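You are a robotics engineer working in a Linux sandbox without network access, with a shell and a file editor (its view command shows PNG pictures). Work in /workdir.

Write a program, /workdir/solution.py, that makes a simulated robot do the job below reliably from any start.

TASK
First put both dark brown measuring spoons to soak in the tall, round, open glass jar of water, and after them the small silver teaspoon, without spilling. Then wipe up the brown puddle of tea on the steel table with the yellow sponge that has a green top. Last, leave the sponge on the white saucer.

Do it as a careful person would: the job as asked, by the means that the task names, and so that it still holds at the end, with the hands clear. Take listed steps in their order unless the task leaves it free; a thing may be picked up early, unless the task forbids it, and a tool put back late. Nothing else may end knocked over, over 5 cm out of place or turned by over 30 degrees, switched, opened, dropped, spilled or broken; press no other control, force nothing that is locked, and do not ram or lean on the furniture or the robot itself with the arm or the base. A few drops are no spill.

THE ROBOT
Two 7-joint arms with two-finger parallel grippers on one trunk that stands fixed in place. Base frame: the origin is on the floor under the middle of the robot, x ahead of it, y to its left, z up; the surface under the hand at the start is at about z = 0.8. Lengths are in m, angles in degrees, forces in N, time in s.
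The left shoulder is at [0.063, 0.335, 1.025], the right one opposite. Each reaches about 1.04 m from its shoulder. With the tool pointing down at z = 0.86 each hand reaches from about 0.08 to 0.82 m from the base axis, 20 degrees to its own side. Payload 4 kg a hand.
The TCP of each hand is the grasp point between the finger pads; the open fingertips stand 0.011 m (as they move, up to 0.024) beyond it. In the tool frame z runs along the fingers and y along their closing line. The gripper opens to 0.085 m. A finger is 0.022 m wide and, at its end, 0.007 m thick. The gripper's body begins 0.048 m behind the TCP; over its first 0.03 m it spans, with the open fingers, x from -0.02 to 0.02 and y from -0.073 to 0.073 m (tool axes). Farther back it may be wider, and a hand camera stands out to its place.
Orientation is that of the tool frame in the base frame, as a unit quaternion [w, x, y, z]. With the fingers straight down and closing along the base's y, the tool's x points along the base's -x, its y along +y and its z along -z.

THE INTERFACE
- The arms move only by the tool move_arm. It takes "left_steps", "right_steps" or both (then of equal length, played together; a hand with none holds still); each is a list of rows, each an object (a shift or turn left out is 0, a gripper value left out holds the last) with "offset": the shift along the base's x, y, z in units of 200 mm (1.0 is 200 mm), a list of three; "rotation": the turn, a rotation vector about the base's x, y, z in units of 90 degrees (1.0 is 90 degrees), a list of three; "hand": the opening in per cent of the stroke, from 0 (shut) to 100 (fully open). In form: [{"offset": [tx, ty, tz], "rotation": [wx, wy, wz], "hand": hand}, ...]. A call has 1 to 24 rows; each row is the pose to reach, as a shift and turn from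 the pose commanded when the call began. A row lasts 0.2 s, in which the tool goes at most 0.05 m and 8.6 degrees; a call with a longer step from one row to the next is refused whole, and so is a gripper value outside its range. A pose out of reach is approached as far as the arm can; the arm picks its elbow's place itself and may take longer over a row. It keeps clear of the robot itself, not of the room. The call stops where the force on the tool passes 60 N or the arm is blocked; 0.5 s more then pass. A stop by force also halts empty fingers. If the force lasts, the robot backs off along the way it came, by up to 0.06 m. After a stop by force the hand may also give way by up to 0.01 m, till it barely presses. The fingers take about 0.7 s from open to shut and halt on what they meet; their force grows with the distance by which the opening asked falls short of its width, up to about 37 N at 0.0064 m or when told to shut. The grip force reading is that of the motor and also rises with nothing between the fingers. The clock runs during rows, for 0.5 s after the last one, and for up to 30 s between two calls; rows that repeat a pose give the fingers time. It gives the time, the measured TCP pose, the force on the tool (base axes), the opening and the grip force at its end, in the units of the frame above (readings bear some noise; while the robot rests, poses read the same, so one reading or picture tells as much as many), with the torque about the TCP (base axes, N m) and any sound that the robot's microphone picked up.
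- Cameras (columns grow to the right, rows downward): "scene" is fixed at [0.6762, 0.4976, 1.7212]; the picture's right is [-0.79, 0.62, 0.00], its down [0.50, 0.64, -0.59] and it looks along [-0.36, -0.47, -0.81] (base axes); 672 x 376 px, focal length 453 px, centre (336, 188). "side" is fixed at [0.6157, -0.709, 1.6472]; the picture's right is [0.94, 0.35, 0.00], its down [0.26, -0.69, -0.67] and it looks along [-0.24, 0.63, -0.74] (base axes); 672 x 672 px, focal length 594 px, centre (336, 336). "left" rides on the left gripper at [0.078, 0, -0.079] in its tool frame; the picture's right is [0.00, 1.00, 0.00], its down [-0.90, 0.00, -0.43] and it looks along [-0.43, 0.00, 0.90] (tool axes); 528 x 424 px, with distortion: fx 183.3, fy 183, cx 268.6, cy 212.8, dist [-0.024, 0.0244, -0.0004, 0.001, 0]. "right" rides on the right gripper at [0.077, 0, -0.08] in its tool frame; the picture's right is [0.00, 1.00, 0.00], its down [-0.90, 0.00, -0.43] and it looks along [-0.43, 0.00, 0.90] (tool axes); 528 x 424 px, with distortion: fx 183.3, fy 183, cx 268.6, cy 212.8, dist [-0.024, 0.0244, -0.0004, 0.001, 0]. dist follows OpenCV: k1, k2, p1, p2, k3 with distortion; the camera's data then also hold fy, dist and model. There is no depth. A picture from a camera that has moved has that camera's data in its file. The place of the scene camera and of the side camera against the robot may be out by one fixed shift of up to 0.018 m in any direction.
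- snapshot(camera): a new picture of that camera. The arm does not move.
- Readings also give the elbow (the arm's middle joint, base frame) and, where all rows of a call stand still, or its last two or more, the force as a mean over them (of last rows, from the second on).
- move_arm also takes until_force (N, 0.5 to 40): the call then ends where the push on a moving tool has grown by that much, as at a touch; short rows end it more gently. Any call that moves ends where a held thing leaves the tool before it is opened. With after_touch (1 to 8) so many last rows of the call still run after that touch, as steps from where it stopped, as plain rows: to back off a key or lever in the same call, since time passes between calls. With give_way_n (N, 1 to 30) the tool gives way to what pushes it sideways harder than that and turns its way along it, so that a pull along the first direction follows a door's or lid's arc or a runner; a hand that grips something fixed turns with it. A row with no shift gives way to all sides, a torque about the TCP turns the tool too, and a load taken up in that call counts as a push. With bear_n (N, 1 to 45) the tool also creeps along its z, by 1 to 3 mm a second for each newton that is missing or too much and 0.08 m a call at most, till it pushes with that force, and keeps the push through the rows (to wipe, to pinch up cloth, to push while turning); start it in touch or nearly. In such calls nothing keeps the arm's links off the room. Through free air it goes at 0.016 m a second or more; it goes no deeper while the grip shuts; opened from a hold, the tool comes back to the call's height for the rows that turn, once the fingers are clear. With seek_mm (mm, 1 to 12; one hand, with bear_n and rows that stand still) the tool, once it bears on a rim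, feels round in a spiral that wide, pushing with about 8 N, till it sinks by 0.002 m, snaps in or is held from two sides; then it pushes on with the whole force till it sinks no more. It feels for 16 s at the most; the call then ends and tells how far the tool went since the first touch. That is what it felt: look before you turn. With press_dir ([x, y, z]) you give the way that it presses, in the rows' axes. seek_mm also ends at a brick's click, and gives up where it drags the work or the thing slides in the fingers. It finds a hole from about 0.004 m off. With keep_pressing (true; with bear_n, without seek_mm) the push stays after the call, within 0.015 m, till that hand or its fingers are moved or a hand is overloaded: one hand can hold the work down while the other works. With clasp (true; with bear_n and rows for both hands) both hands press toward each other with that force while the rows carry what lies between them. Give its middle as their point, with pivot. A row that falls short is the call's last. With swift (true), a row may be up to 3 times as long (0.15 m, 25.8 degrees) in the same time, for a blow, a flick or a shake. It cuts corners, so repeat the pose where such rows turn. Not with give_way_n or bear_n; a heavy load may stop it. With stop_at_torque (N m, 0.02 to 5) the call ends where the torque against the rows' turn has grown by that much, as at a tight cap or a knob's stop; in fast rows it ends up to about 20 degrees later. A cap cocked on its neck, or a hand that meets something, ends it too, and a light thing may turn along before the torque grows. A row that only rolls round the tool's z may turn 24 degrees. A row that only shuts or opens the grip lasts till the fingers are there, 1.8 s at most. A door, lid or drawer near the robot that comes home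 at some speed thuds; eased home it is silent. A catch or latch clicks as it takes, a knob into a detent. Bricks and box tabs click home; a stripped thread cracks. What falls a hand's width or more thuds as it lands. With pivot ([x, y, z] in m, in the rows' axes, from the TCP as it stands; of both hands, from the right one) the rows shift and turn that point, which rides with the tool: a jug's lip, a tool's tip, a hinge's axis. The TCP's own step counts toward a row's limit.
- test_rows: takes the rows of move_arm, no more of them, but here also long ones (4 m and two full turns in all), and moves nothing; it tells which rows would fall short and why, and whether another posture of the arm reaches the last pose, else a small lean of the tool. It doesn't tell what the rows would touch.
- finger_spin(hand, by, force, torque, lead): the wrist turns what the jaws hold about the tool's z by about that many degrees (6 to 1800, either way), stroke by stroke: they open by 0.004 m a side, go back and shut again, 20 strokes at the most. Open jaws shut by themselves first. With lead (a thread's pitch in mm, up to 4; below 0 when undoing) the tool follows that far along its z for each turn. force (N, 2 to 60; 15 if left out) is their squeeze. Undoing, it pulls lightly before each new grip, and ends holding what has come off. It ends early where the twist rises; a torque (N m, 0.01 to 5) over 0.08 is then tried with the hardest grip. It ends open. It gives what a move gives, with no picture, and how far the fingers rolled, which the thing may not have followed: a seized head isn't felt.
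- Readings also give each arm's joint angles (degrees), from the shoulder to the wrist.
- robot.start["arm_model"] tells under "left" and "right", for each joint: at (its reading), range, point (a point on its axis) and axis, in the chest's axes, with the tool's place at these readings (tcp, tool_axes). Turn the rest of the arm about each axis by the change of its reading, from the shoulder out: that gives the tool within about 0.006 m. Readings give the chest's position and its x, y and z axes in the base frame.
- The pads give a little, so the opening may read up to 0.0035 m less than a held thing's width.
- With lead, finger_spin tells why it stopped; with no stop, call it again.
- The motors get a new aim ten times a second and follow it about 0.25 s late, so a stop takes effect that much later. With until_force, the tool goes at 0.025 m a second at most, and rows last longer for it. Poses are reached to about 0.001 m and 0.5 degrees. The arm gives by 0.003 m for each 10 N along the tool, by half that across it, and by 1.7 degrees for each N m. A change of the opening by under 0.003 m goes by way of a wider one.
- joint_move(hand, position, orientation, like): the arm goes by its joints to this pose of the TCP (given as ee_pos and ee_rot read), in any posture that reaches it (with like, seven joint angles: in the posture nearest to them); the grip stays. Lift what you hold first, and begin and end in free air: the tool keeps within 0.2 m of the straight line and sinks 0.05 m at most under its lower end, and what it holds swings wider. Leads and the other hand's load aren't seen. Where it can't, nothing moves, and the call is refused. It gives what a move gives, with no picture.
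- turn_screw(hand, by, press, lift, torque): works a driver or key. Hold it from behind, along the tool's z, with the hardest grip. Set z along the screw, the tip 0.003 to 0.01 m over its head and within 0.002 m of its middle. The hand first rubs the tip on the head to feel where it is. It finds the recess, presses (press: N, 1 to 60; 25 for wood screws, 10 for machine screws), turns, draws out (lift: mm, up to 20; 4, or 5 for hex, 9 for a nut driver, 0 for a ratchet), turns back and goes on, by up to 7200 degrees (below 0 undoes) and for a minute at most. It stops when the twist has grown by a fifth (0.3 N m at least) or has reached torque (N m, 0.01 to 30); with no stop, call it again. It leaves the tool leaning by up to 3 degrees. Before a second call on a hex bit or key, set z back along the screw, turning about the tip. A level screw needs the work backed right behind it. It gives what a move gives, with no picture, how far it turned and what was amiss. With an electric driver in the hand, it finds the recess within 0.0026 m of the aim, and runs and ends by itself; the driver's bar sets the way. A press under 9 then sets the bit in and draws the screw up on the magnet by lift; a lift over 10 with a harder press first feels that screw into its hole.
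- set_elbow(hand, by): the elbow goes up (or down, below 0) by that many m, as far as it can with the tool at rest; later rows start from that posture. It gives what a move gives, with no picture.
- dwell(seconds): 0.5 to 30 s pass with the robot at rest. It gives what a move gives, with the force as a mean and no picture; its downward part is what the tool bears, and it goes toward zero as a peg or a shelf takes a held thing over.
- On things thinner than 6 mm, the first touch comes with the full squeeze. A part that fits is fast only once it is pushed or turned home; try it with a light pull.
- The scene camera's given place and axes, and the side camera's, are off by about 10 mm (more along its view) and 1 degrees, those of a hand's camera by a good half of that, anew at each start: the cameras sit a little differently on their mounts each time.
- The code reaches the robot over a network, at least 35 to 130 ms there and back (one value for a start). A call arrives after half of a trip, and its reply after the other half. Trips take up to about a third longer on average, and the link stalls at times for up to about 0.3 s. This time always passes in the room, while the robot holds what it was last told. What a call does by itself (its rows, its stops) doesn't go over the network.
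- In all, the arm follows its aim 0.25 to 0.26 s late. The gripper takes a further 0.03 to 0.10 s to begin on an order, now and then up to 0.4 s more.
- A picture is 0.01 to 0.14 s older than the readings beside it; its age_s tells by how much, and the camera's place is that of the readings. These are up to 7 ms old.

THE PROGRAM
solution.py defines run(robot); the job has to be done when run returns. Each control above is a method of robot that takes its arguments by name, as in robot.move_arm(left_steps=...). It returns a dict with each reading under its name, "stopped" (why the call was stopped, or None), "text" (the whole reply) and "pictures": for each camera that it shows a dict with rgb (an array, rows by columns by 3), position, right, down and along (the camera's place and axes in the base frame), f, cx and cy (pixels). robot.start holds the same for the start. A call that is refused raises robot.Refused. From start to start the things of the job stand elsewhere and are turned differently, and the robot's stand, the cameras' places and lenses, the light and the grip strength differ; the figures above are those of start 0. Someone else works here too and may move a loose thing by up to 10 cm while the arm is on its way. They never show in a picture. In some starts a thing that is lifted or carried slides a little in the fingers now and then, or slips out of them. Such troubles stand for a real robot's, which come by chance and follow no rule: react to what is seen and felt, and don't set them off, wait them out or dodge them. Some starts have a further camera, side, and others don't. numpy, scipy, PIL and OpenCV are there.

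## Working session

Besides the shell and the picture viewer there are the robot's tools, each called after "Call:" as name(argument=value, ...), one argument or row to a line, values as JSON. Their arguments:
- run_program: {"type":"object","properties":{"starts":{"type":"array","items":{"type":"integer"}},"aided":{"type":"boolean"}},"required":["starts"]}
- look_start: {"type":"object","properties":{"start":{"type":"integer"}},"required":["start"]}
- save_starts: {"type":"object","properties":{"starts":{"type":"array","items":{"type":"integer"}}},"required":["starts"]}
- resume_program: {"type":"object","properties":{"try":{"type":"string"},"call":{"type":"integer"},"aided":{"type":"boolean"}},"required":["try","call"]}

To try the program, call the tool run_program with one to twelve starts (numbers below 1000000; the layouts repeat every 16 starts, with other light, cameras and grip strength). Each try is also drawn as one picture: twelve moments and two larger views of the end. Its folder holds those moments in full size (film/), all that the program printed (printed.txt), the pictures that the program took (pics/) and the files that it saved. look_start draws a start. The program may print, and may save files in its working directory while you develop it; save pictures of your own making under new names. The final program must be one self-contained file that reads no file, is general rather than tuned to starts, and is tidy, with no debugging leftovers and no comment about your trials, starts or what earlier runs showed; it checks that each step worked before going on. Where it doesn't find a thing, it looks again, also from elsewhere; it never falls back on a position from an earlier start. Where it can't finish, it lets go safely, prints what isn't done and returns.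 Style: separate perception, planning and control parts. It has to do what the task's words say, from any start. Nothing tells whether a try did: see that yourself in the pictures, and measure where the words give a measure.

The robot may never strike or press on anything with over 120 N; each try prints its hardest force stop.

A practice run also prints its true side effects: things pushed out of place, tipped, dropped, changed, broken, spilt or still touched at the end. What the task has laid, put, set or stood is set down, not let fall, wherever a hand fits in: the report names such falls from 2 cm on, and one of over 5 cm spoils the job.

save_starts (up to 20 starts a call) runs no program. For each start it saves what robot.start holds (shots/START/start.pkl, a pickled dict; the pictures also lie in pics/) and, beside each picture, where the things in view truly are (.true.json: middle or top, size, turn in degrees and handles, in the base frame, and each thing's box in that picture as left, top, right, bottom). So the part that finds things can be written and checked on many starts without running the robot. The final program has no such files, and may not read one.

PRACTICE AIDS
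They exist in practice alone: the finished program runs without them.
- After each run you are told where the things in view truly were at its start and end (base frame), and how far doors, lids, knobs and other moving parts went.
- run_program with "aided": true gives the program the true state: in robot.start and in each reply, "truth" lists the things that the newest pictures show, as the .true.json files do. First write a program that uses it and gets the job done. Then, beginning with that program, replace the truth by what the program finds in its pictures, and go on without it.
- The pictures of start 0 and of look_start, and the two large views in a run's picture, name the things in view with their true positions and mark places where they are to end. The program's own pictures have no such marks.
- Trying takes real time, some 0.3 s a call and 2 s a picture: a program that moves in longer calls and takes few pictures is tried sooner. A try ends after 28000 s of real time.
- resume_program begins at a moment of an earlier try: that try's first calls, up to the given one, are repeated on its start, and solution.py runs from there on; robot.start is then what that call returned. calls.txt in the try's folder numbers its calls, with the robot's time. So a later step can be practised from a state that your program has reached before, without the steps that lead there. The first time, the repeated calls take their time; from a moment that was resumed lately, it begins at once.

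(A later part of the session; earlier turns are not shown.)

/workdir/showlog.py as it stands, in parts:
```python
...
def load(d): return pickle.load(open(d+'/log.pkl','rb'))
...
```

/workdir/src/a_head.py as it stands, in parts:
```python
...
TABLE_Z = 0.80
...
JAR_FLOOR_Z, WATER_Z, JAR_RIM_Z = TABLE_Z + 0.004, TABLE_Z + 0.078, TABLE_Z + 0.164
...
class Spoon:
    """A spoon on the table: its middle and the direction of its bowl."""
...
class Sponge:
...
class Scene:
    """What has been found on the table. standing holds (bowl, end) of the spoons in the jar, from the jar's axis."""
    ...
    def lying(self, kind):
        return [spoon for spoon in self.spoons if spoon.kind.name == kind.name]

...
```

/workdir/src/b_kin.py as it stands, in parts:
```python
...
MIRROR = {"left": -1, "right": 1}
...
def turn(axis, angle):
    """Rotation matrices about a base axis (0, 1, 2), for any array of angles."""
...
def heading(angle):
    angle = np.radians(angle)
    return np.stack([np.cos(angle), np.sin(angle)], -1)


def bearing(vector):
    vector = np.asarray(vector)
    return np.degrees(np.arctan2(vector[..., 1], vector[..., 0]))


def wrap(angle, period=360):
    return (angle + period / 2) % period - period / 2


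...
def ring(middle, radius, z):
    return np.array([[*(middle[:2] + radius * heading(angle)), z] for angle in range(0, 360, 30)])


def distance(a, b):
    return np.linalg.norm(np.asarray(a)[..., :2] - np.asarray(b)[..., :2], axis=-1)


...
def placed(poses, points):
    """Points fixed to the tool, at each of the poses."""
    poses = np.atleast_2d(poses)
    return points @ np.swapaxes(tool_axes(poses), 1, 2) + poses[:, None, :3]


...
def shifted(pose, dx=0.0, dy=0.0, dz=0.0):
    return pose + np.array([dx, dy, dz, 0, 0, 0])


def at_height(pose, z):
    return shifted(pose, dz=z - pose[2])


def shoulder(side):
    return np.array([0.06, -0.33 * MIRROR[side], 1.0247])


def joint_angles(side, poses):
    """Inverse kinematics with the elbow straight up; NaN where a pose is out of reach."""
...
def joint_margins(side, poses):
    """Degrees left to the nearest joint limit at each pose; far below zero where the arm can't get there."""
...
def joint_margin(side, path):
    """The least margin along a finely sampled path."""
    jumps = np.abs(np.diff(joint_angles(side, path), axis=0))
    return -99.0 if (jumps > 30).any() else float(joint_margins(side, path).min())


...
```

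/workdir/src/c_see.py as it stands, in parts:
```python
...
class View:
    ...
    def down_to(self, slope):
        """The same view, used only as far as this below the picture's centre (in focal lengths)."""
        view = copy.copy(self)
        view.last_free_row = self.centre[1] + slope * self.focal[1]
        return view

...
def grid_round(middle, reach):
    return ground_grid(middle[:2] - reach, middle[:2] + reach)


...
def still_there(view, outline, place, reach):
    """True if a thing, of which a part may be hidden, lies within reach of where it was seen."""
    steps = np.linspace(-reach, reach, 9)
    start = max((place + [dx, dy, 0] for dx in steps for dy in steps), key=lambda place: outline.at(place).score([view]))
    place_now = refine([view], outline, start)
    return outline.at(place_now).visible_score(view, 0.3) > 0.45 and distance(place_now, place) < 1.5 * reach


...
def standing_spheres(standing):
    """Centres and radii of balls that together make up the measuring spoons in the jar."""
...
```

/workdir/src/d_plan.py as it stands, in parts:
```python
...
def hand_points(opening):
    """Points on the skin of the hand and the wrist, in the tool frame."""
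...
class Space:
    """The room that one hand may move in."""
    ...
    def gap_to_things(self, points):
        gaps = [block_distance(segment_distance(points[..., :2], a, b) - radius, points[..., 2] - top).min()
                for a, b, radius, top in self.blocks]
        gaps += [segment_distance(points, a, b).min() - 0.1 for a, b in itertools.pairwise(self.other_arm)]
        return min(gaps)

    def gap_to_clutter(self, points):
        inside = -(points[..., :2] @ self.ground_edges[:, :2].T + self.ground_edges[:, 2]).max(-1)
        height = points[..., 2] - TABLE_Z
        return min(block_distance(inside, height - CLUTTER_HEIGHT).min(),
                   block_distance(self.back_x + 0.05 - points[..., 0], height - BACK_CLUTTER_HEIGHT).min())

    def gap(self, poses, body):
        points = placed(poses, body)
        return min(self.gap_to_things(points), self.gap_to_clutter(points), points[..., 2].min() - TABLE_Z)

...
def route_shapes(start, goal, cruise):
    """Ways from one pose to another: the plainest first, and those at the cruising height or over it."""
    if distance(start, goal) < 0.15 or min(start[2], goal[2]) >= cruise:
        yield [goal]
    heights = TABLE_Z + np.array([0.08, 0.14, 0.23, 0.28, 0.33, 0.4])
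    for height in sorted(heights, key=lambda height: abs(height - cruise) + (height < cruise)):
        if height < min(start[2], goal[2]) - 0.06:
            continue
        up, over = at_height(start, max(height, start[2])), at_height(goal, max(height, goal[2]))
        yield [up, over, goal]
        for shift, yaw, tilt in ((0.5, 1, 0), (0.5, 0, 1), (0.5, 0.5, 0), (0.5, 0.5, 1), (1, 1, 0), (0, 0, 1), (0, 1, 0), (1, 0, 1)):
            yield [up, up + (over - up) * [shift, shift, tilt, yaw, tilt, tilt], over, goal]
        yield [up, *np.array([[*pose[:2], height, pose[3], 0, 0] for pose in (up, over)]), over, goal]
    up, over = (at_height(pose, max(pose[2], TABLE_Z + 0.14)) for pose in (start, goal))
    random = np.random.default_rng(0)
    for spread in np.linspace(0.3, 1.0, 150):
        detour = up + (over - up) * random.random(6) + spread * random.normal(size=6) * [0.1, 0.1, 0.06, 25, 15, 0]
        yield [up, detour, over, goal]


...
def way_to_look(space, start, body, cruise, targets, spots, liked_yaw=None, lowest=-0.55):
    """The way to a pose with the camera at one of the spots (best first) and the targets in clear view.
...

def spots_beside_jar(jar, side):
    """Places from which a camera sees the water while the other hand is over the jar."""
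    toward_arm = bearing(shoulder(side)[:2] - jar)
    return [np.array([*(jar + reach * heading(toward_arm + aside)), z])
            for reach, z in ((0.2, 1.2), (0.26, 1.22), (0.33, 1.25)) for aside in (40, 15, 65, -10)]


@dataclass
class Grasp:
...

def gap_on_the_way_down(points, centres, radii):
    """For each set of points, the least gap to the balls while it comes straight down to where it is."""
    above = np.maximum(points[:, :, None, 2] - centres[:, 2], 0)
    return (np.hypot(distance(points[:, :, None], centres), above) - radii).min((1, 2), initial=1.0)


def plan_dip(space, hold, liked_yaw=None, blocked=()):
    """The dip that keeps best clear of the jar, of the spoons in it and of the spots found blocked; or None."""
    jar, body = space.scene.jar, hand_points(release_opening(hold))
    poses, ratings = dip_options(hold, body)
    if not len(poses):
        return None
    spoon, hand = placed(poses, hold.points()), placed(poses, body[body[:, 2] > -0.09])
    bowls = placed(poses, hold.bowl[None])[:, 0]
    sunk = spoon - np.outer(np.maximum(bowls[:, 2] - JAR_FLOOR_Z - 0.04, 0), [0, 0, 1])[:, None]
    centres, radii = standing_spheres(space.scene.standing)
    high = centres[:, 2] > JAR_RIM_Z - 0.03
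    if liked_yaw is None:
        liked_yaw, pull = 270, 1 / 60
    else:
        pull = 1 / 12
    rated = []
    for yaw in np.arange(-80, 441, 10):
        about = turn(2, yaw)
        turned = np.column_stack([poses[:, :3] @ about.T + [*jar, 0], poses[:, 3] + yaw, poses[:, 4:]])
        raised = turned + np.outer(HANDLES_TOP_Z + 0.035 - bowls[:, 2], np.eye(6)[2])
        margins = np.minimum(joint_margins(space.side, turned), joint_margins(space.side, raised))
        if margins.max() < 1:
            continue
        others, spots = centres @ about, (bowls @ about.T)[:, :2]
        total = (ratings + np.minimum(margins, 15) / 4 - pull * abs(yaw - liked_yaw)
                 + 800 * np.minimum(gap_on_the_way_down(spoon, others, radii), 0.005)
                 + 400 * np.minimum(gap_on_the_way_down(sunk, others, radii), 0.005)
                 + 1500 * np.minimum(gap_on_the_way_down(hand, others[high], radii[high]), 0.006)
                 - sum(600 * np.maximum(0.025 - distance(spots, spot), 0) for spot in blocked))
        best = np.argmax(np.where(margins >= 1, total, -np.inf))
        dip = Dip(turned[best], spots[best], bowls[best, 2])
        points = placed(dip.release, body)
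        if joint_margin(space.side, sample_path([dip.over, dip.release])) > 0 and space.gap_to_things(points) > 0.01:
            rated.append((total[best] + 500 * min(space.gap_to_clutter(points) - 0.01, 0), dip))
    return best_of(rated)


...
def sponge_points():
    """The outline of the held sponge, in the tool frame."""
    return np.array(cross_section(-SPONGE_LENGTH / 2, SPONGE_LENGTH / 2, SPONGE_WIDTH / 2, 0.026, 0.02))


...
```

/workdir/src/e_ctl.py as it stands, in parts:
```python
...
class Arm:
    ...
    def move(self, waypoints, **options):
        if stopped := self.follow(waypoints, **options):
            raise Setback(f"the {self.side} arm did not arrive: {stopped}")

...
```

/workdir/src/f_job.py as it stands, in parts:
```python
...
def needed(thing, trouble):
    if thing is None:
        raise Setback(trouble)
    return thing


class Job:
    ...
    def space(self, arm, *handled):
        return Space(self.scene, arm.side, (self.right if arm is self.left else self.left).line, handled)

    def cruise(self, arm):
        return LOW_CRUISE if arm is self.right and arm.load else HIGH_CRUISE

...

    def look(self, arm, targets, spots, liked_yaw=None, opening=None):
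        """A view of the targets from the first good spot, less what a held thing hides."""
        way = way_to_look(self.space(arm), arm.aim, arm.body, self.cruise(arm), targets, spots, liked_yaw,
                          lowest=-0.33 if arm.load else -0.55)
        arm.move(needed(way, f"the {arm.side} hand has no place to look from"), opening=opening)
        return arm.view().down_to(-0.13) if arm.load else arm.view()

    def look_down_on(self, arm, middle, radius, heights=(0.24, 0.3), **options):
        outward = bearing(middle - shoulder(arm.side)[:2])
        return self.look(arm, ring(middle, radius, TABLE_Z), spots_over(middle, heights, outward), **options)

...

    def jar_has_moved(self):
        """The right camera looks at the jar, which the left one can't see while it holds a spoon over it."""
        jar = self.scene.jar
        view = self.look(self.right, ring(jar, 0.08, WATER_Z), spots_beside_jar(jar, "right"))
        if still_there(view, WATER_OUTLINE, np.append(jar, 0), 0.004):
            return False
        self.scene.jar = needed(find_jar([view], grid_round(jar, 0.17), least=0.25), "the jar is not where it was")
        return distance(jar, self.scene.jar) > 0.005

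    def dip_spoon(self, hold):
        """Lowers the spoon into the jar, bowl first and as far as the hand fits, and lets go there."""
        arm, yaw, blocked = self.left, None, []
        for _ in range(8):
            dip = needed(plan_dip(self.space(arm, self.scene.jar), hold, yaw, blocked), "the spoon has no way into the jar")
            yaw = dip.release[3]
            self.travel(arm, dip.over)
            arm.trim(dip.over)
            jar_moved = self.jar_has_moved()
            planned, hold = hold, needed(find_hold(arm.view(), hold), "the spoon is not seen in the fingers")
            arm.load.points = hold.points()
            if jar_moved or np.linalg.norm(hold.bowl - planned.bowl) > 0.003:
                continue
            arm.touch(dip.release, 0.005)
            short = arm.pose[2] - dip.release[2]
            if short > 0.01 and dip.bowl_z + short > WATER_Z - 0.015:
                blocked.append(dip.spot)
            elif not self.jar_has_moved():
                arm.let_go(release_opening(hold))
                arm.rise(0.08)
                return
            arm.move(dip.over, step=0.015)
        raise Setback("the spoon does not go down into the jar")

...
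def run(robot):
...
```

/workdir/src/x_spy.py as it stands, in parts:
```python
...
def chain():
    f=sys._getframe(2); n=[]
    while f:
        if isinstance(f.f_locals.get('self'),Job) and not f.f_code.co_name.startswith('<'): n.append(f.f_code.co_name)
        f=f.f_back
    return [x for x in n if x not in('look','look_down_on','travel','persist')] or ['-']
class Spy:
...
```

```bash
cd /workdir; cat > fake.py <<'E'
"""kinematic stand-in for the robot with stubbed perception, to catch plain errors before a real run"""
import sys,pickle,json,numpy as np,time,copy,types,traceback
from scipy.spatial.transform import Rotation as Rot
def module():
    M=types.ModuleType('M'); sys.modules['M']=M
    exec(compile(''.join(open('src/'+f).read() for f in 'a_head.py b_kin.py c_see.py d_plan.py e_ctl.py f_job.py'.split()),'solution.py','exec'),M.__dict__); return M
M=module(); np.set_printoptions(precision=3,suppress=True,linewidth=200)
PUD={0:(.589,-.127),1:(.588,-.126),2:(.639,-.126),3:(.64,-.177),4:(.688,-.074),5:(.639,-.177),6:(.589,-.127),7:(.69,-.178),8:(.639,-.127),9:(.639,-.077),10:(.639,-.126),11:(.636,-.175)}
def layout(n):
    T={}
    for c in('scene','side','left','right'):
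        for t in json.load(open(f'shots/{n}/pics/000_{c}.true.json'))['things']: T[(t['name'],tuple(t['centre']))]=t
    sc=M.Scene()
    for t in T.values():
        c=np.array(t['centre'][:2])
        if t['name']=='measuring spoon': sc.spoons.append(M.Spoon(M.MEASURING_SPOON,c,t['yaw']))
        if t['name']=='teaspoon': sc.spoons.append(M.Spoon(M.TEASPOON,c,t['yaw']))
        if 'jar' in t['name']: sc.jar=c
        if t['name']=='saucer': sc.saucer=c
        if t['name']=='sponge':
            k=np.array(t['corners'])[:,:2]; e=max([k[1]-k[0],k[2]-k[1]],key=np.linalg.norm); sc.sponge=M.Sponge(c,float(M.bearing(e)),0.8)
    g=M.grid_round(np.array(PUD.get(n,(.64,-.127))),0.04); sc.puddle=g[M.distance(g,g.mean((0,1)))<0.038]
    return sc
class Fake:
    class Refused(Exception): pass
    def __init__(s,n,verbose):
        s.start=pickle.load(open(f'shots/{n}/start.pkl','rb')); s.s=dict(s.start); s.s['stopped']=None; s.v=verbose; s.sc=layout(n); s.worst=99
    def snapshot(s,camera): return dict(pictures={camera:s.start['pictures'][camera]})
    def move_arm(s,left_steps=None,right_steps=None,**k):
        h='left' if left_steps else 'right'; rows=left_steps or right_steps; assert len(rows)<=24
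        q=s.s[h+'_ee_rot']; R0=Rot.from_quat([*q[1:],q[0]]); p0=np.array(s.s[h+'_ee_pos']); pp,Rp=p0,R0; s.s=dict(s.s); s.s['stopped']=None
        for r in rows:
            p=p0+0.2*np.array(r.get('offset',[0,0,0])); R=Rot.from_rotvec(np.array(r.get('rotation',[0,0,0]))*np.pi/2)*R0
            assert np.linalg.norm(p-pp)<=0.05 and np.degrees((R*Rp.inv()).magnitude())<=8.6,(np.linalg.norm(p-pp),np.degrees((R*Rp.inv()).magnitude())); pp,Rp=p,R
            if 'hand' in r: s.s[h+'_opening']=r['hand']*0.00085 or s.s[h+'_opening']-0.017
            if 'until_force' in k and p[2]<(0.8225 if h=='left' else 0.8275): s.s['stopped']='as much as was asked'; break
        q=R.as_quat(); s.s[h+'_ee_pos']=np.round(p,4).tolist(); s.s[h+'_ee_rot']=[q[3],*q[:3]]
        yaw,roll,pitch=(R*Rot.from_euler('y',180,degrees=True)).as_euler('ZXY',degrees=True); po=np.array([*p,yaw,-pitch,roll])
        j=s.s[h+'_joint angles']=M.joint_angles(h,po)[0].tolist(); s.s[h+'_elbow']=(M.shoulder(h)+M.turn(2,M.MIRROR[h]*j[0])@M.turn(1,j[1])@[0,0,M.UPPER_ARM]).tolist(); s.s['time']+=0.2*len(rows)+0.5
        if s.v: print(f"{s.s['time']:6.1f}",h[0],len(rows),po,np.round(j),sys._getframe(4).f_code.co_name)
        return s.s
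def one(n,verbose=False):
    f=Fake(n,verbose); sc=f.sc; out=[]; st={'n':0}
    class Cal:
        def __init__(s,v): s.views=v; s.mount=v[0].mount
        def refine(s,l): pass
    M.Calibration=Cal; M.find_landmarks=lambda v:[]
    M.find_jar=lambda *a,**k:sc.jar; M.find_saucer=lambda *a:sc.saucer; M.find_puddle=lambda *a:sc.puddle
    def fs(v,g):
        if sys._getframe(1).f_code.co_name=='check_sponge_on_saucer': return M.Sponge(sc.saucer,0,0.81)
        return sc.sponge
    M.find_sponge=fs
    M.find_spoons=lambda v,kind,g,count,scene:[copy.copy(x) for x in (scene.lying(kind) if len(v)<3 else sc.lying(kind))][:count]
    M.still_there=lambda *a:True; M.sponge_in_fingers=lambda v:True; M.find_hold=lambda v,h:h; M.find_tea_left=lambda *a:[]
    def stand(v,jar,kind,most):
        st['n']+=kind.dark
        return [np.array([[-0.025,0.01,0.824],[0.052,-0.02,0.973]]),np.array([[0.01,0.024,0.824],[0.01,-0.055,0.973]])][:min(most,st['n'])]
    M.find_standing=stand
    pd=M.plan_dip
    def plan(*a):
        t=time.process_time(); d=pd(*a); out.append(f'dip {d and d.release} bz {d and round(d.bowl_z,3)} {time.process_time()-t:.1f}s'); return d
    M.plan_dip=plan; M.print=lambda *a:out.append(' '.join(map(str,a))); t=time.process_time()
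    try: M.run(f)
    except Exception: out.append(traceback.format_exc())
    M.plan_dip=pd
    return f"== {n} t {f.s['time']:.0f} cpu {time.process_time()-t:.0f}\n  "+'\n  '.join(out)
if __name__=='__main__':
    a=[int(x) for x in sys.argv[1:]]
    if len(a)==1: print(one(a[0],True))
    else:
        from multiprocessing import Pool
        for o in Pool(2).map(one,a or range(16)): print(o)
E
./mk.sh; time python fake.py 0 | cut -c1-170
```

```text
   2.7 r 11 [  0.45  -0.22   1.12 -60.    -0.     0.  ] [ 16.  12.   0.  79.   0.  89. 104.] sweep
   7.0 r 19 [   0.58   -0.1     1.1  -180.    -10.      0.  ] [ 26.  29.   0.  58.   4.  83. -26.] sweep
   9.5 r 10 [   0.4    -0.36    1.1  -180.     -0.      0.  ] [-5.  4.  0. 92.  0. 84.  5.] sweep
  12.2 l 11 [ 0.45  0.25  1.12 60.   -0.    0.  ] [ 12.  12.   0.  80.   0.  89. 108.] sweep
  16.5 l 19 [  0.6    0.22   1.1  180.   -10.     0.  ] [ 13.  26.   0.  64.   2.  81. -13.] sweep
  18.8 l 9 [  0.36   0.12   1.1  180.    -0.     0.  ] [ 35.   7.   0.  89.  -0.  84. -35.] sweep
  21.3 l 10 [  0.38   0.42   1.1  180.    -0.     0.  ] [-16.   3.   0.  94.   0.  84.  16.] sweep
  23.6 l 9 [  0.305   0.238   0.96  150.     -0.      0.   ] [ 21.   0.   0. 124.   0.  56.   9.] look
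  25.5 l 7 [  0.29    0.199   0.863 180.     -0.      0.   ] [ 30.  13.   0. 134.  -0.  33. -30.] travel
  27.8 l 9 [  0.29    0.199   0.828 180.     -0.      0.   ] [ 30.  19.   0. 137.  -0.  24. -30.] straddle
  30.9 l 13 [  0.29    0.199   0.822 180.     -0.      0.   ] [ 30.  20.   0. 137.  -0.  23. -30.] straddle
  32.0 l 3 [  0.29    0.199   0.823 180.     -0.      0.   ] [ 30.  19.   0. 137.  -0.  23. -30.] pinch
  32.7 l 1 [  0.29    0.199   0.823 180.     -0.      0.   ] [ 30.  19.   0. 137.  -0.  23. -30.] soak
  34.4 l 6 [  0.29    0.199   0.873 180.     -0.      0.   ] [ 30.  11.   0. 133.  -0.  36. -30.] rise
  38.3 l 17 [   0.41     0.19     1.147 -138.222   22.643    0.   ] [  8.  18.   0.  71. -18. 106. -52.] travel
  42.2 l 17 [  0.691   0.169   1.188 -40.     75.877  -0.   ] [  -5.   18.    0.  102. -102.   44.  -60.] travel
  45.1 r 12 [   0.59    -0.016    1.106 -180.     -12.       0.   ] [ 34.  36.   0.  45.   7.  88. -34.] look
  48.8 l 16 [  0.691   0.169   1.119 -40.     75.877  -0.   ] [  -5.   24.    0.  109. -113.   48.  -44.] dip_spoon
  52.5 l 16 [  0.691   0.169   1.05  -40.     75.877  -0.   ] [  -5.   32.    0.  113. -122.   53.  -30.] dip_spoon
  56.2 l 16 [  0.691   0.169   0.98  -40.     75.877  -0.   ] [  -5.   41.    0.  115. -128.   60.  -19.] dip_spoon
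  57.3 r 3 [   0.59    -0.016    1.106 -180.     -12.       0.   ] [ 34.  36.   0.  45.   7.  88. -34.] look
  58.0 l 1 [  0.691   0.17    0.98  -40.     75.877  -0.   ] [  -5.   41.    0.  115. -128.   60.  -19.] soak
  60.1 l 8 [  0.691   0.17    1.06  -40.     75.877  -0.   ] [  -5.   30.    0.  113. -121.   52.  -32.] rise
  63.4 r 14 [   0.36   -0.4     1.12 -180.     -0.      0.  ] [-13.  -1.  -0.  94.   0.  87.  13.] travel
  67.3 l 17 [  0.646   0.2     1.09  -72.061   0.      0.   ] [  13.   45.    0.   32.   -0.  104. -120.] look
  71.2 l 17 [   0.618    0.219    1.09  -180.       0.       0.   ] [ 11.  38.   0.  44.  -0.  98. -11.] look
  72.7 l 5 [   0.6      0.141    1.09  -180.       0.       0.   ] [ 19.  38.   0.  44.  -0.  98. -19.] look
  75.6 l 12 [  0.302   0.166   0.96  150.      0.      0.   ] [ 34.   4.   0. 120.  -0.  56.  -4.] look
  77.5 l 7 [   0.287    0.128    0.863 -180.       0.       0.   ] [ 42.  17.   0. 128.  -0.  36. -42.] travel
  79.8 l 9 [   0.287    0.128    0.828 -180.       0.       0.   ] [ 42.  22.   0. 130.  -0.  28. -42.] straddle
  82.9 l 13 [   0.287    0.128    0.822 -180.       0.       0.   ] [ 42.  23.   0. 131.  -0.  27. -42.] straddle
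  84.0 l 3 [   0.287    0.128    0.823 -180.       0.       0.   ] [ 42.  23.   0. 131.  -0.  27. -42.] pinch
  84.7 l 1 [   0.287    0.128    0.823 -180.       0.       0.   ] [ 42.  23.   0. 131.  -0.  27. -42.] soak
  86.4 l 6 [   0.287    0.128    0.873 -180.       0.       0.   ] [ 42.  15.   0. 127.  -0.  38. -42.] rise
  90.1 l 16 [  0.319   0.134   1.2   157.841   0.      0.   ] [ 37.   2.   0.  76.  -0. 102. -15.] travel
  93.8 l 16 [ 0.468  0.162  1.2   53.982  0.     0.   ] [ 22.  19.   0.  54.   0. 106. 104.] travel
  97.5 l 16 [ 0.69   0.203  1.192 40.    87.877  0.   ] [40. 35.  0. 86. 94. 80. 58.] travel
 101.0 r 15 [   0.717   -0.045    1.095 -120.     -25.       0.   ] [ 16.  47.   0.  31. -17.  84.  43.] look
 104.7 l 16 [ 0.69   0.203  1.124 40.    87.877  0.   ] [40. 41.  0. 91. 95. 81. 48.] dip_spoon
 108.4 l 16 [ 0.69   0.203  1.056 40.    87.877  0.   ] [40. 47.  0. 93. 97. 82. 39.] dip_spoon
 112.1 l 16 [ 0.69   0.203  0.988 40.    87.877  0.   ] [40. 55.  0. 93. 98. 83. 32.] dip_spoon
 113.6 r 5 [   0.63    -0.048    1.095 -120.     -25.       0.   ] [ 19.  31.   0.  60. -17.  70.  45.] look
 114.3 l 1 [ 0.69   0.203  0.988 40.    87.877  0.   ] [40. 55.  0. 93. 98. 83. 32.] soak
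 116.4 l 8 [ 0.69   0.203  1.068 40.    87.877  0.   ] [40. 46.  0. 93. 96. 82. 41.] rise
 119.7 r 14 [   0.36   -0.4     1.12 -120.     -0.      0.  ] [-13.  -1.  -0.  94.   0.  87.  73.] travel
 123.8 l 18 [ 0.647  0.212  1.09  66.061 -0.    -0.   ] [ 11.  44.   0.  32.   0. 104. 103.] look
 127.9 l 18 [   0.618    0.219    1.09  -180.      -0.       0.   ] [ 11.  38.   0.  44.  -0.  98. -11.] look
 129.4 l 5 [   0.6      0.141    1.09  -180.      -0.       0.   ] [ 19.  38.   0.  44.  -0.  98. -19.] look
 132.7 l 14 [   0.301    0.22     0.96  -105.      -0.       0.   ] [  25.    1.    0.  123.   -0.   56. -100.] look
 134.2 l 5 [   0.314    0.282    0.864 -118.      -0.       0.   ] [ 11.  12.   0. 135.  -0.  33. -73.] travel
 136.7 l 10 [   0.314    0.282    0.829 -118.      -0.       0.   ] [ 11.  18.   0. 138.  -0.  24. -73.] straddle
 139.8 l 13 [   0.314    0.282    0.822 -118.      -0.       0.   ] [ 11.  19.   0. 138.  -0.  23. -73.] straddle
 140.9 l 3 [   0.314    0.282    0.823 -118.      -0.       0.   ] [ 11.  19.   0. 138.  -0.  23. -73.] pinch
 141.6 l 1 [   0.314    0.282    0.823 -118.      -0.       0.   ] [ 11.  19.   0. 138.  -0.  23. -73.] soak
 143.3 l 6 [   0.314    0.282    0.873 -118.      -0.       0.   ] [ 11.  10.   0. 134.  -0.  36. -73.] rise
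 146.4 l 13 [   0.41     0.247    1.067 -104.844   39.981    4.385] [-16.  16.   0.  98. -35.  87. -49.] travel
 149.5 l 13 [  0.665   0.154   1.098 -70.     72.936   8.   ] [-11.  35.   0.  90. -82.  71. -50.] travel
 152.8 r 14 [   0.631   -0.048    1.095 -120.     -25.       0.   ] [ 19.  31.   0.  60. -17.  70.  45.] look
 156.1 l 14 [  0.665   0.154   1.042 -70.     72.936   8.   ] [-11.  40.   0.  93. -85.  70. -41.] dip_spoon
 159.4 l 14 [  0.665   0.154   0.987 -70.     72.936   8.   ] [-11.  46.   0.  95. -87.  70. -33.] dip_spoon
 160.5 r 3 [   0.63    -0.048    1.095 -120.     -25.       0.   ] [ 19.  31.   0.  60. -17.  70.  45.] look
 161.2 l 1 [  0.665   0.154   0.987 -70.     72.936   8.   ] [-11.  46.   0.  95. -87.  70. -33.] soak
 163.3 l 8 [  0.665   0.154   1.067 -70.     72.936   8.   ] [-11.  38.   0.  92. -84.  71. -45.] rise
 166.6 r 14 [   0.36   -0.4     1.12 -120.     -0.      0.  ] [-13.  -1.  -0.  94.   0.  87.  73.] travel
 170.1 l 15 [  0.638   0.192   1.09  -88.313   0.      0.   ] [  13.   43.    0.   35.   -0.  102. -105.] look
 173.6 l 15 [   0.618    0.219    1.09  -180.       0.       0.   ] [ 11.  38.   0.  44.  -0.  98. -11.] look
 175.1 l 5 [   0.6      0.141    1.09  -180.       0.       0.   ] [ 19.  38.   0.  44.  -0.  98. -19.] look
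 177.8 l 11 [   0.36    0.4     1.12 -180.      0.      0.  ] [-13.  -1.  -0.  94.   0.  87.  13.] travel
 180.3 r 10 [   0.278   -0.212    0.96  -105.      -0.       0.   ] [ 28.  -2.  -0. 126.   0.  56.  47.] look
 181.8 r 5 [  0.298  -0.138   0.873 -98.94   -0.      0.   ] [ 39.  15.   0. 127.   0.  38.  42.] travel
 184.7 r 12 [  0.298  -0.138   0.828 -98.94   -0.      0.   ] [ 39.  22.   0. 130.   0.  28.  42.] pick_sponge
 185.4 r 1 [  0.298  -0.138   0.828 -98.94   -0.      0.   ] [ 39.  22.   0. 130.   0.  28.  42.] persist
 186.9 r 5 [  0.298  -0.138   0.868 -98.94   -0.      0.   ] [ 39.  16.   0. 127.   0.  37.  42.] rise
 189.8 r 12 [  0.544  -0.162   0.863 -45.     -0.      0.   ] [ 19.  38.   0.  88.   0.  54. 116.] travel
 193.5 r 16 [  0.544  -0.162   0.825 -45.     -0.      0.   ] [ 19.  41.   0.  90.   0.  49. 116.] wipe_up
 197.0 r 15 [  0.629  -0.087   0.825 -45.     -0.      0.   ] [ 23.  53.   0.  63.   0.  63. 112.] wipe_up
 200.5 r 15 [  0.554  -0.172   0.825 -45.     -0.      0.   ] [ 18.  42.   0.  89.   0.  49. 117.] wipe_up
 202.2 r 6 [  0.554  -0.172   0.875 -45.     -0.      0.   ] [ 18.  38.   0.  86.   0.  56. 117.] rise
 204.5 r 9 [  0.663  -0.161   0.96  -45.     -0.      0.   ] [ 16.  48.   0.  48.   0.  84. 119.] look
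 205.8 r 4 [  0.623  -0.201   0.96  -45.     -0.      0.   ] [ 13.  40.   0.  63.   0.  76. 122.] look
 208.9 r 13 [  0.42  -0.44   0.96 -60.    -0.     0.  ] [-17.  15.   0. 106.   0.  59. 137.] look
 211.0 r 8 [  0.382  -0.373   0.883 -60.     -0.      0.   ] [ -8.  16.   0. 123.   0.  41. 128.] travel
 214.1 r 13 [  0.382  -0.373   0.853 -60.     -0.      0.   ] [ -8.  20.   0. 125.   0.  35. 128.] set_down
 217.2 r 13 [  0.382  -0.373   0.826 -60.     -0.      0.   ] [ -8.  24.   0. 127.   0.  29. 128.] set_down
 218.3 r 3 [  0.382  -0.373   0.827 -60.     -0.      0.   ] [ -8.  24.   0. 127.   0.  30. 128.] set_down
 219.0 r 1 [  0.382  -0.373   0.827 -60.     -0.      0.   ] [ -8.  24.   0. 127.   0.  30. 128.] leave_sponge_on_saucer
 220.9 r 7 [  0.382  -0.373   0.887 -60.     -0.      0.   ] [ -8.  16.   0. 122.   0.  42. 128.] rise
 222.4 r 5 [  0.421  -0.44    0.96  -60.     -0.      0.   ] [-17.  15.   0. 106.   0.  59. 137.] look
 223.9 r 5 [  0.42  -0.44   1.   -60.    -0.     0.  ] [-17.  12.   0. 102.   0.  66. 137.] rise
 225.6 r 6 [  0.36  -0.4    1.12 -60.    -0.     0.  ] [-13.  -1.  -0.  94.   0.  87. 133.] travel
== 0 t 226 cpu 31
  dip [  0.691   0.169   0.98  320.     75.877   0.   ] bz 0.827 0.4s
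  dip [ 0.69   0.203  0.988 40.    87.877  0.   ] bz 0.831 2.6s
  dip [  0.665   0.154   0.987 290.     72.936   8.   ] bz 0.925 25.2s
  The job is done.
real	0m32.715s
user	0m17.055s
sys	0m15.608s
```

```bash
cd /workdir/src; cat > ../ed.py <<'E'
def sub(f,a,b):
    f='/workdir/src/'+f; s=open(f).read(); assert s.count(a)==1,(f,a,s.count(a)); open(f,'w').write(s.replace(a,b))
def between(f,a,b,new):
    f='/workdir/src/'+f; s=open(f).read(); assert s.count(a)==1,(f,a,s.count(a)); i=s.index(a); j=s.index(b,i+1) if b else len(s); open(f,'w').write(s[:i]+new+s[j:])
E
cd ..; python - <<'E'
from ed import *
between('d_plan.py','def gap_on_the_way_down','def plan_dip','''def clearance_from(standing):
    """A function that gives, for sets of points that come straight down, the least gap to the spoons in the jar."""
    low, step, gaps = np.array([-0.1, -0.1, TABLE_Z]), 0.002, np.ones((101, 101, 116), np.float32)
    for centre, radius in zip(*standing_spheres(standing)):
        x, y, z = (np.float32(cells * step + offset) for cells, offset in zip(np.indices(gaps.shape, sparse=True), low - centre))
        gaps = np.minimum(gaps, np.sqrt(x * x + y * y + np.maximum(z, 0) ** 2) - np.float32(radius))

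    def least_gap(points):
        cells = np.moveaxis(np.round((points - low) / step).astype(int), -1, 0)
        return gaps.ravel()[np.ravel_multi_index(cells, gaps.shape, mode="clip")].min(-1)

    return least_gap


''')
sub('d_plan.py','''    centres, radii = standing_spheres(space.scene.standing)
    high = centres[:, 2] > JAR_RIM_Z - 0.03
''','''    gap = clearance_from(space.scene.standing)
''')
sub('d_plan.py','''        others, spots = centres @ about, (bowls @ about.T)[:, :2]
''','''        spots = (bowls @ about.T)[:, :2]
''')
between('d_plan.py','                 + 800 * np.minimum(gap_on','                 - sum(600','''                 + 800 * np.minimum(gap(spoon @ about.T), 0.005) + 400 * np.minimum(gap(sunk @ about.T), 0.005)
                 + 1500 * np.minimum(gap(hand @ about.T), 0.006)
''')
between('d_plan.py','def spots_beside_jar','@dataclass','''def spots_beside_jar(jar, dip_yaw):
    """Places from which the right camera sees the water past the left hand."""
    sides = bearing(shoulder("right")[:2] - jar) + np.array([40, 15, 65, -10, -35, 85])
    sides = sorted(sides, key=lambda side: -min(abs(wrap(side - dip_yaw - 180)), 70))
    return [np.array([*(jar + reach * heading(side)), z])
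            for side in sides for reach, z in ((0.2, 1.2), (0.26, 1.22), (0.33, 1.25))]


''')
sub('d_plan.py','''    for height in sorted(heights, key=lambda height: abs(height - cruise) + (height < cruise)):
        if height < min(start[2], goal[2]) - 0.06:
            continue
        up, over = at_height(start, max(height, start[2])), at_height(goal, max(height, goal[2]))
''','''    heights = sorted(heights[heights > min(start[2], goal[2]) - 0.06], key=lambda height: abs(height - cruise) + (height < cruise))
    for height, slant in itertools.product(heights, (0.3, 0)):
        up, over = at_height(start, max(height, start[2])), at_height(goal, max(height, goal[2]))
        up = shifted(up, *(slant * (goal - start)[:2]))
''')
between('f_job.py','    def jar_has_moved','        if still_there(view, WATER','''    def jar_has_moved(self):
        jar, view = self.scene.jar, self.right.view()
''')
sub('f_job.py','''            jar_moved = self.jar_has_moved()
''','''            self.go_to_look(self.right, ring(self.scene.jar, 0.08, WATER_Z), spots_beside_jar(self.scene.jar, yaw))
            jar_moved = self.jar_has_moved()
''')
sub('f_job.py','''and lets go there."""
''','''and lets go there.

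        The right camera watches the jar, which the left one can't see meanwhile.
        """
''')
between('f_job.py','    def look(self','    def look_down_on','''    def go_to_look(self, arm, targets, spots, liked_yaw=None, opening=None):
        way = way_to_look(self.space(arm), arm.aim, arm.body, self.cruise(arm), targets, spots, liked_yaw,
                          lowest=-0.33 if arm.load else -0.55)
        arm.move(needed(way, f"the {arm.side} hand has no place to look from"), opening=opening)

    def look(self, arm, targets, spots, **options):
        """A view of the targets from the first good spot, less what a held thing hides."""
        self.go_to_look(arm, targets, spots, **options)
        return arm.view().down_to(-0.13) if arm.load else arm.view()

''')
sub('x_spy.py',"('look','look_down_on'","('look','go_to_look','look_down_on'")
E
time python fake.py | cut -c1-170
```

```text
== 0 t 226 cpu 6
  dip [  0.691   0.169   0.98  320.     75.877   0.   ] bz 0.827 0.9s
  dip [ 0.69   0.203  0.988 40.    87.877  0.   ] bz 0.831 0.7s
  dip [  0.665   0.154   0.987 290.     72.936   8.   ] bz 0.925 1.2s
  The job is done.
== 1 t 213 cpu 6
  dip [  0.497  -0.023   0.98  270.     75.877   0.   ] bz 0.827 0.5s
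  dip [  0.495  -0.032   0.988 280.     87.877   0.   ] bz 0.831 0.6s
  dip [  0.483  -0.037   0.987 260.     72.936   0.   ] bz 0.924 1.2s
  The job is done.
== 2 t 389 cpu 10
  dip [  0.729   0.32    0.98  310.     75.877   0.   ] bz 0.827 0.8s
  dip [ 0.708  0.343  0.989 70.    75.877 -8.   ] bz 0.838 0.6s
  Setback: the right hand has no place to look from.
  dip [ 0.708  0.343  0.989 70.    75.877 -8.   ] bz 0.838 0.6s
  Setback: the right hand has no place to look from.
  dip [ 0.708  0.343  0.989 70.    75.877 -8.   ] bz 0.838 0.6s
  Setback: the right hand has no place to look from.
  dip [ 0.708  0.343  0.989 70.    75.877 -8.   ] bz 0.838 0.6s
  Setback: the right hand has no place to look from.
  dip [ 0.708  0.343  0.989 70.    75.877 -8.   ] bz 0.838 0.7s
  Setback: the right hand has no place to look from.
  Not done: put the other measuring spoon to soak; put the teaspoon to soak; wipe up the tea; leave the sponge on the saucer.
== 3 t 230 cpu 5
  dip [  0.694   0.218   0.98  290.     75.877   0.   ] bz 0.827 0.6s
  dip [  0.688   0.21    0.988 280.     87.877   0.   ] bz 0.831 0.6s
  dip [  0.678   0.21    0.985 280.     78.936   0.   ] bz 0.922 1.0s
  The job is done.
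== 4 t 393 cpu 10
  dip [  0.595   0.04    0.98  270.     75.877   0.   ] bz 0.827 0.7s
  dip [  0.593   0.031   0.988 280.     87.877   0.   ] bz 0.831 0.6s
  dip [  0.581   0.026   0.987 260.     72.936   0.   ] bz 0.924 1.0s
  Setback: the right hand has no free way.
  Setback: the right hand has no free way.
  Setback: the right hand has no free way.
  Setback: the right hand has no free way.
  Setback: the right hand has no free way.
  Not done: wipe up the tea; leave the sponge on the saucer.
== 5 t 226 cpu 6
  dip [ 0.549  0.289  0.98  60.    75.877  0.   ] bz 0.827 0.5s
  dip [ 0.521  0.295  0.989 70.    75.877 -8.   ] bz 0.838 0.6s
  dip [  0.516   0.259   0.988 290.     72.907   8.   ] bz 0.924 1.1s
  The job is done.
== 6 t 227 cpu 6
  dip [  0.63    0.287   0.98  330.     75.877   0.   ] bz 0.827 0.5s
  dip [ 0.601  0.3    0.989 70.    75.877 -8.   ] bz 0.838 0.6s
  dip [  0.598   0.262   0.987 290.     72.936   8.   ] bz 0.925 1.1s
  The job is done.
== 7 t 226 cpu 6
  dip [  0.81    0.189   0.98  320.     75.877   0.   ] bz 0.827 0.5s
  dip [ 0.809  0.223  0.988 40.    87.877  0.   ] bz 0.831 0.6s
  dip [  0.784   0.174   0.987 290.     72.936   8.   ] bz 0.925 1.0s
  The job is done.
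== 8 t 386 cpu 9
  dip [  0.75    0.36    0.98  340.     75.877   0.   ] bz 0.827 0.5s
  dip [ 0.74   0.357  0.984 80.    81.877  0.   ] bz 0.828 0.7s
  Setback: the right hand has no place to look from.
  dip [ 0.74   0.357  0.984 80.    81.877  0.   ] bz 0.828 0.6s
  Setback: the right hand has no place to look from.
  dip [ 0.74   0.357  0.984 80.    81.877  0.   ] bz 0.828 0.6s
  Setback: the right hand has no place to look from.
  dip [ 0.74   0.357  0.984 80.    81.877  0.   ] bz 0.828 0.6s
  Setback: the right hand has no place to look from.
  dip [ 0.74   0.357  0.984 80.    81.877  0.   ] bz 0.828 0.6s
  Setback: the right hand has no place to look from.
  Not done: put the other measuring spoon to soak; put the teaspoon to soak; wipe up the tea; leave the sponge on the saucer.
== 9 t 382 cpu 9
  dip [  0.662   0.351   0.98  340.     75.877   0.   ] bz 0.827 0.6s
  dip [ 0.633  0.362  0.989 70.    75.877 -8.   ] bz 0.838 0.6s
  Setback: the right hand has no place to look from.
  dip [ 0.633  0.362  0.989 70.    75.877 -8.   ] bz 0.838 0.6s
  Setback: the right hand has no place to look from.
  dip [ 0.633  0.362  0.989 70.    75.877 -8.   ] bz 0.838 0.6s
  Setback: the right hand has no place to look from.
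  dip [ 0.633  0.362  0.989 70.    75.877 -8.   ] bz 0.838 0.6s
  Setback: the right hand has no place to look from.
  dip [ 0.633  0.362  0.989 70.    75.877 -8.   ] bz 0.838 0.6s
  Setback: the right hand has no place to look from.
  Not done: put the other measuring spoon to soak; put the teaspoon to soak; wipe up the tea; leave the sponge on the saucer.
== 10 t 212 cpu 5
  dip [  0.576   0.07    0.98  270.     75.877   0.   ] bz 0.827 0.6s
  dip [  0.568   0.072   0.988 260.     75.877   8.   ] bz 0.836 0.7s
  dip [  0.562   0.056   0.987 260.     72.936   0.   ] bz 0.924 1.0s
  The job is done.
== 11 t 217 cpu 5
  dip [  0.678  -0.049   0.98  300.     75.877   0.   ] bz 0.827 0.5s
  dip [  0.67   -0.057   0.988 280.     87.877   0.   ] bz 0.831 0.6s
  dip [  0.658  -0.062   0.987 260.     72.936   0.   ] bz 0.924 0.9s
  The job is done.
== 12 t 217 cpu 5
  dip [  0.623   0.024   0.98  270.     75.877   0.   ] bz 0.827 0.5s
  dip [  0.621   0.015   0.988 280.     87.877   0.   ] bz 0.831 0.6s
  dip [  0.609   0.01    0.987 260.     72.936   0.   ] bz 0.924 0.9s
  The job is done.
== 13 t 384 cpu 9
  dip [  0.732   0.241   0.98  300.     75.877   0.   ] bz 0.827 0.5s
  dip [ 0.713  0.264  0.989 70.    75.877 -8.   ] bz 0.838 0.6s
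  Setback: the right hand has no place to look from.
  dip [ 0.713  0.264  0.989 70.    75.877 -8.   ] bz 0.838 0.6s
  Setback: the right hand has no place to look from.
  dip [ 0.713  0.264  0.989 70.    75.877 -8.   ] bz 0.838 0.6s
  Setback: the right hand has no place to look from.
  dip [ 0.713  0.264  0.989 70.    75.877 -8.   ] bz 0.838 0.6s
  Setback: the right hand has no place to look from.
  dip [ 0.713  0.264  0.989 70.    75.877 -8.   ] bz 0.838 0.5s
  Setback: the right hand has no place to look from.
  Not done: put the other measuring spoon to soak; put the teaspoon to soak; wipe up the tea; leave the sponge on the saucer.
== 14 t 221 cpu 5
  dip [  0.726   0.069   0.98  280.     75.877   0.   ] bz 0.827 0.5s
  dip [  0.715   0.061   0.987 290.     87.877   0.   ] bz 0.83 0.6s
  dip [  0.712   0.061   0.985 280.     78.936   0.   ] bz 0.922 0.9s
  The job is done.
== 15 t 229 cpu 5
  dip [  0.726  -0.02    0.98  290.     75.877   0.   ] bz 0.827 0.4s
  dip [  0.72   -0.028   0.988 280.     87.877   0.   ] bz 0.831 0.5s
  dip [  0.706  -0.029   0.987 270.     72.907   0.   ] bz 0.923 0.9s
  The job is done.
real	0m57.170s
user	1m47.680s
sys	0m2.044s
```

```bash
cd /workdir; cat > t2.py <<'E'
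from fake import *
ws=M.wiping_strokes
def w(space,*a):
    r=ws(space,*a); print(r); print('gap',[ (space.gap_to_things(p),space.gap_to_clutter(p)) for p in [M.placed(x,np.vstack([M.hand_points(0.06),M.sponge_points()])) for x in r]], M.joint_margins('right',r), space.scene.jar); return r
M.wiping_strokes=w
ro=M.Space.route
def route(s,start,goal,body,cruise):
    r=ro(s,start,goal,body,cruise)
    if r is None: print('NO',start,goal,s.gap(start,body),s.gap(goal,body),M.joint_margin(s.side,goal)); raise KeyError
    return r
M.Space.route=route
print(one(4)[:200])
E
python t2.py
```

```text
[[   0.71    -0.063    0.828 -225.       0.       0.   ]
 [   0.675   -0.097    0.828 -225.       0.       0.   ]
 [   0.666   -0.088    0.828 -225.       0.       0.   ]
 [   0.701   -0.054    0.828 -225.       0.       0.   ]]
gap [(np.float64(0.045223738493901496), np.float64(-0.002656875080544019)), (np.float64(0.048248400953528885), np.float64(0.009999999999999995)), (np.float64(0.036211362056431), np.float64(0.009999999999999995)), (np.float64(0.03277287751021172), np.float64(0.0002584997863837035))] [15.453 36.062 37.898 18.236] [0.6  0.05]
NO [   0.393    0.058    0.868 -143.13     0.       0.   ] [   0.71    -0.063    0.863 -225.       0.       0.   ] 0.04200000000000004 0.00899996531327399 11.144439979086712
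== 4 t 178 cpu 6
  dip [  0.595   0.04    0.98  270.     75.877   0.   ] bz 0.827 0.6s
  dip [  0.593   0.031   0.988 280.     87.877   0.   ] bz 0.831 0.7s
  dip [  0.581   0.026   0.987 260.     72.
```

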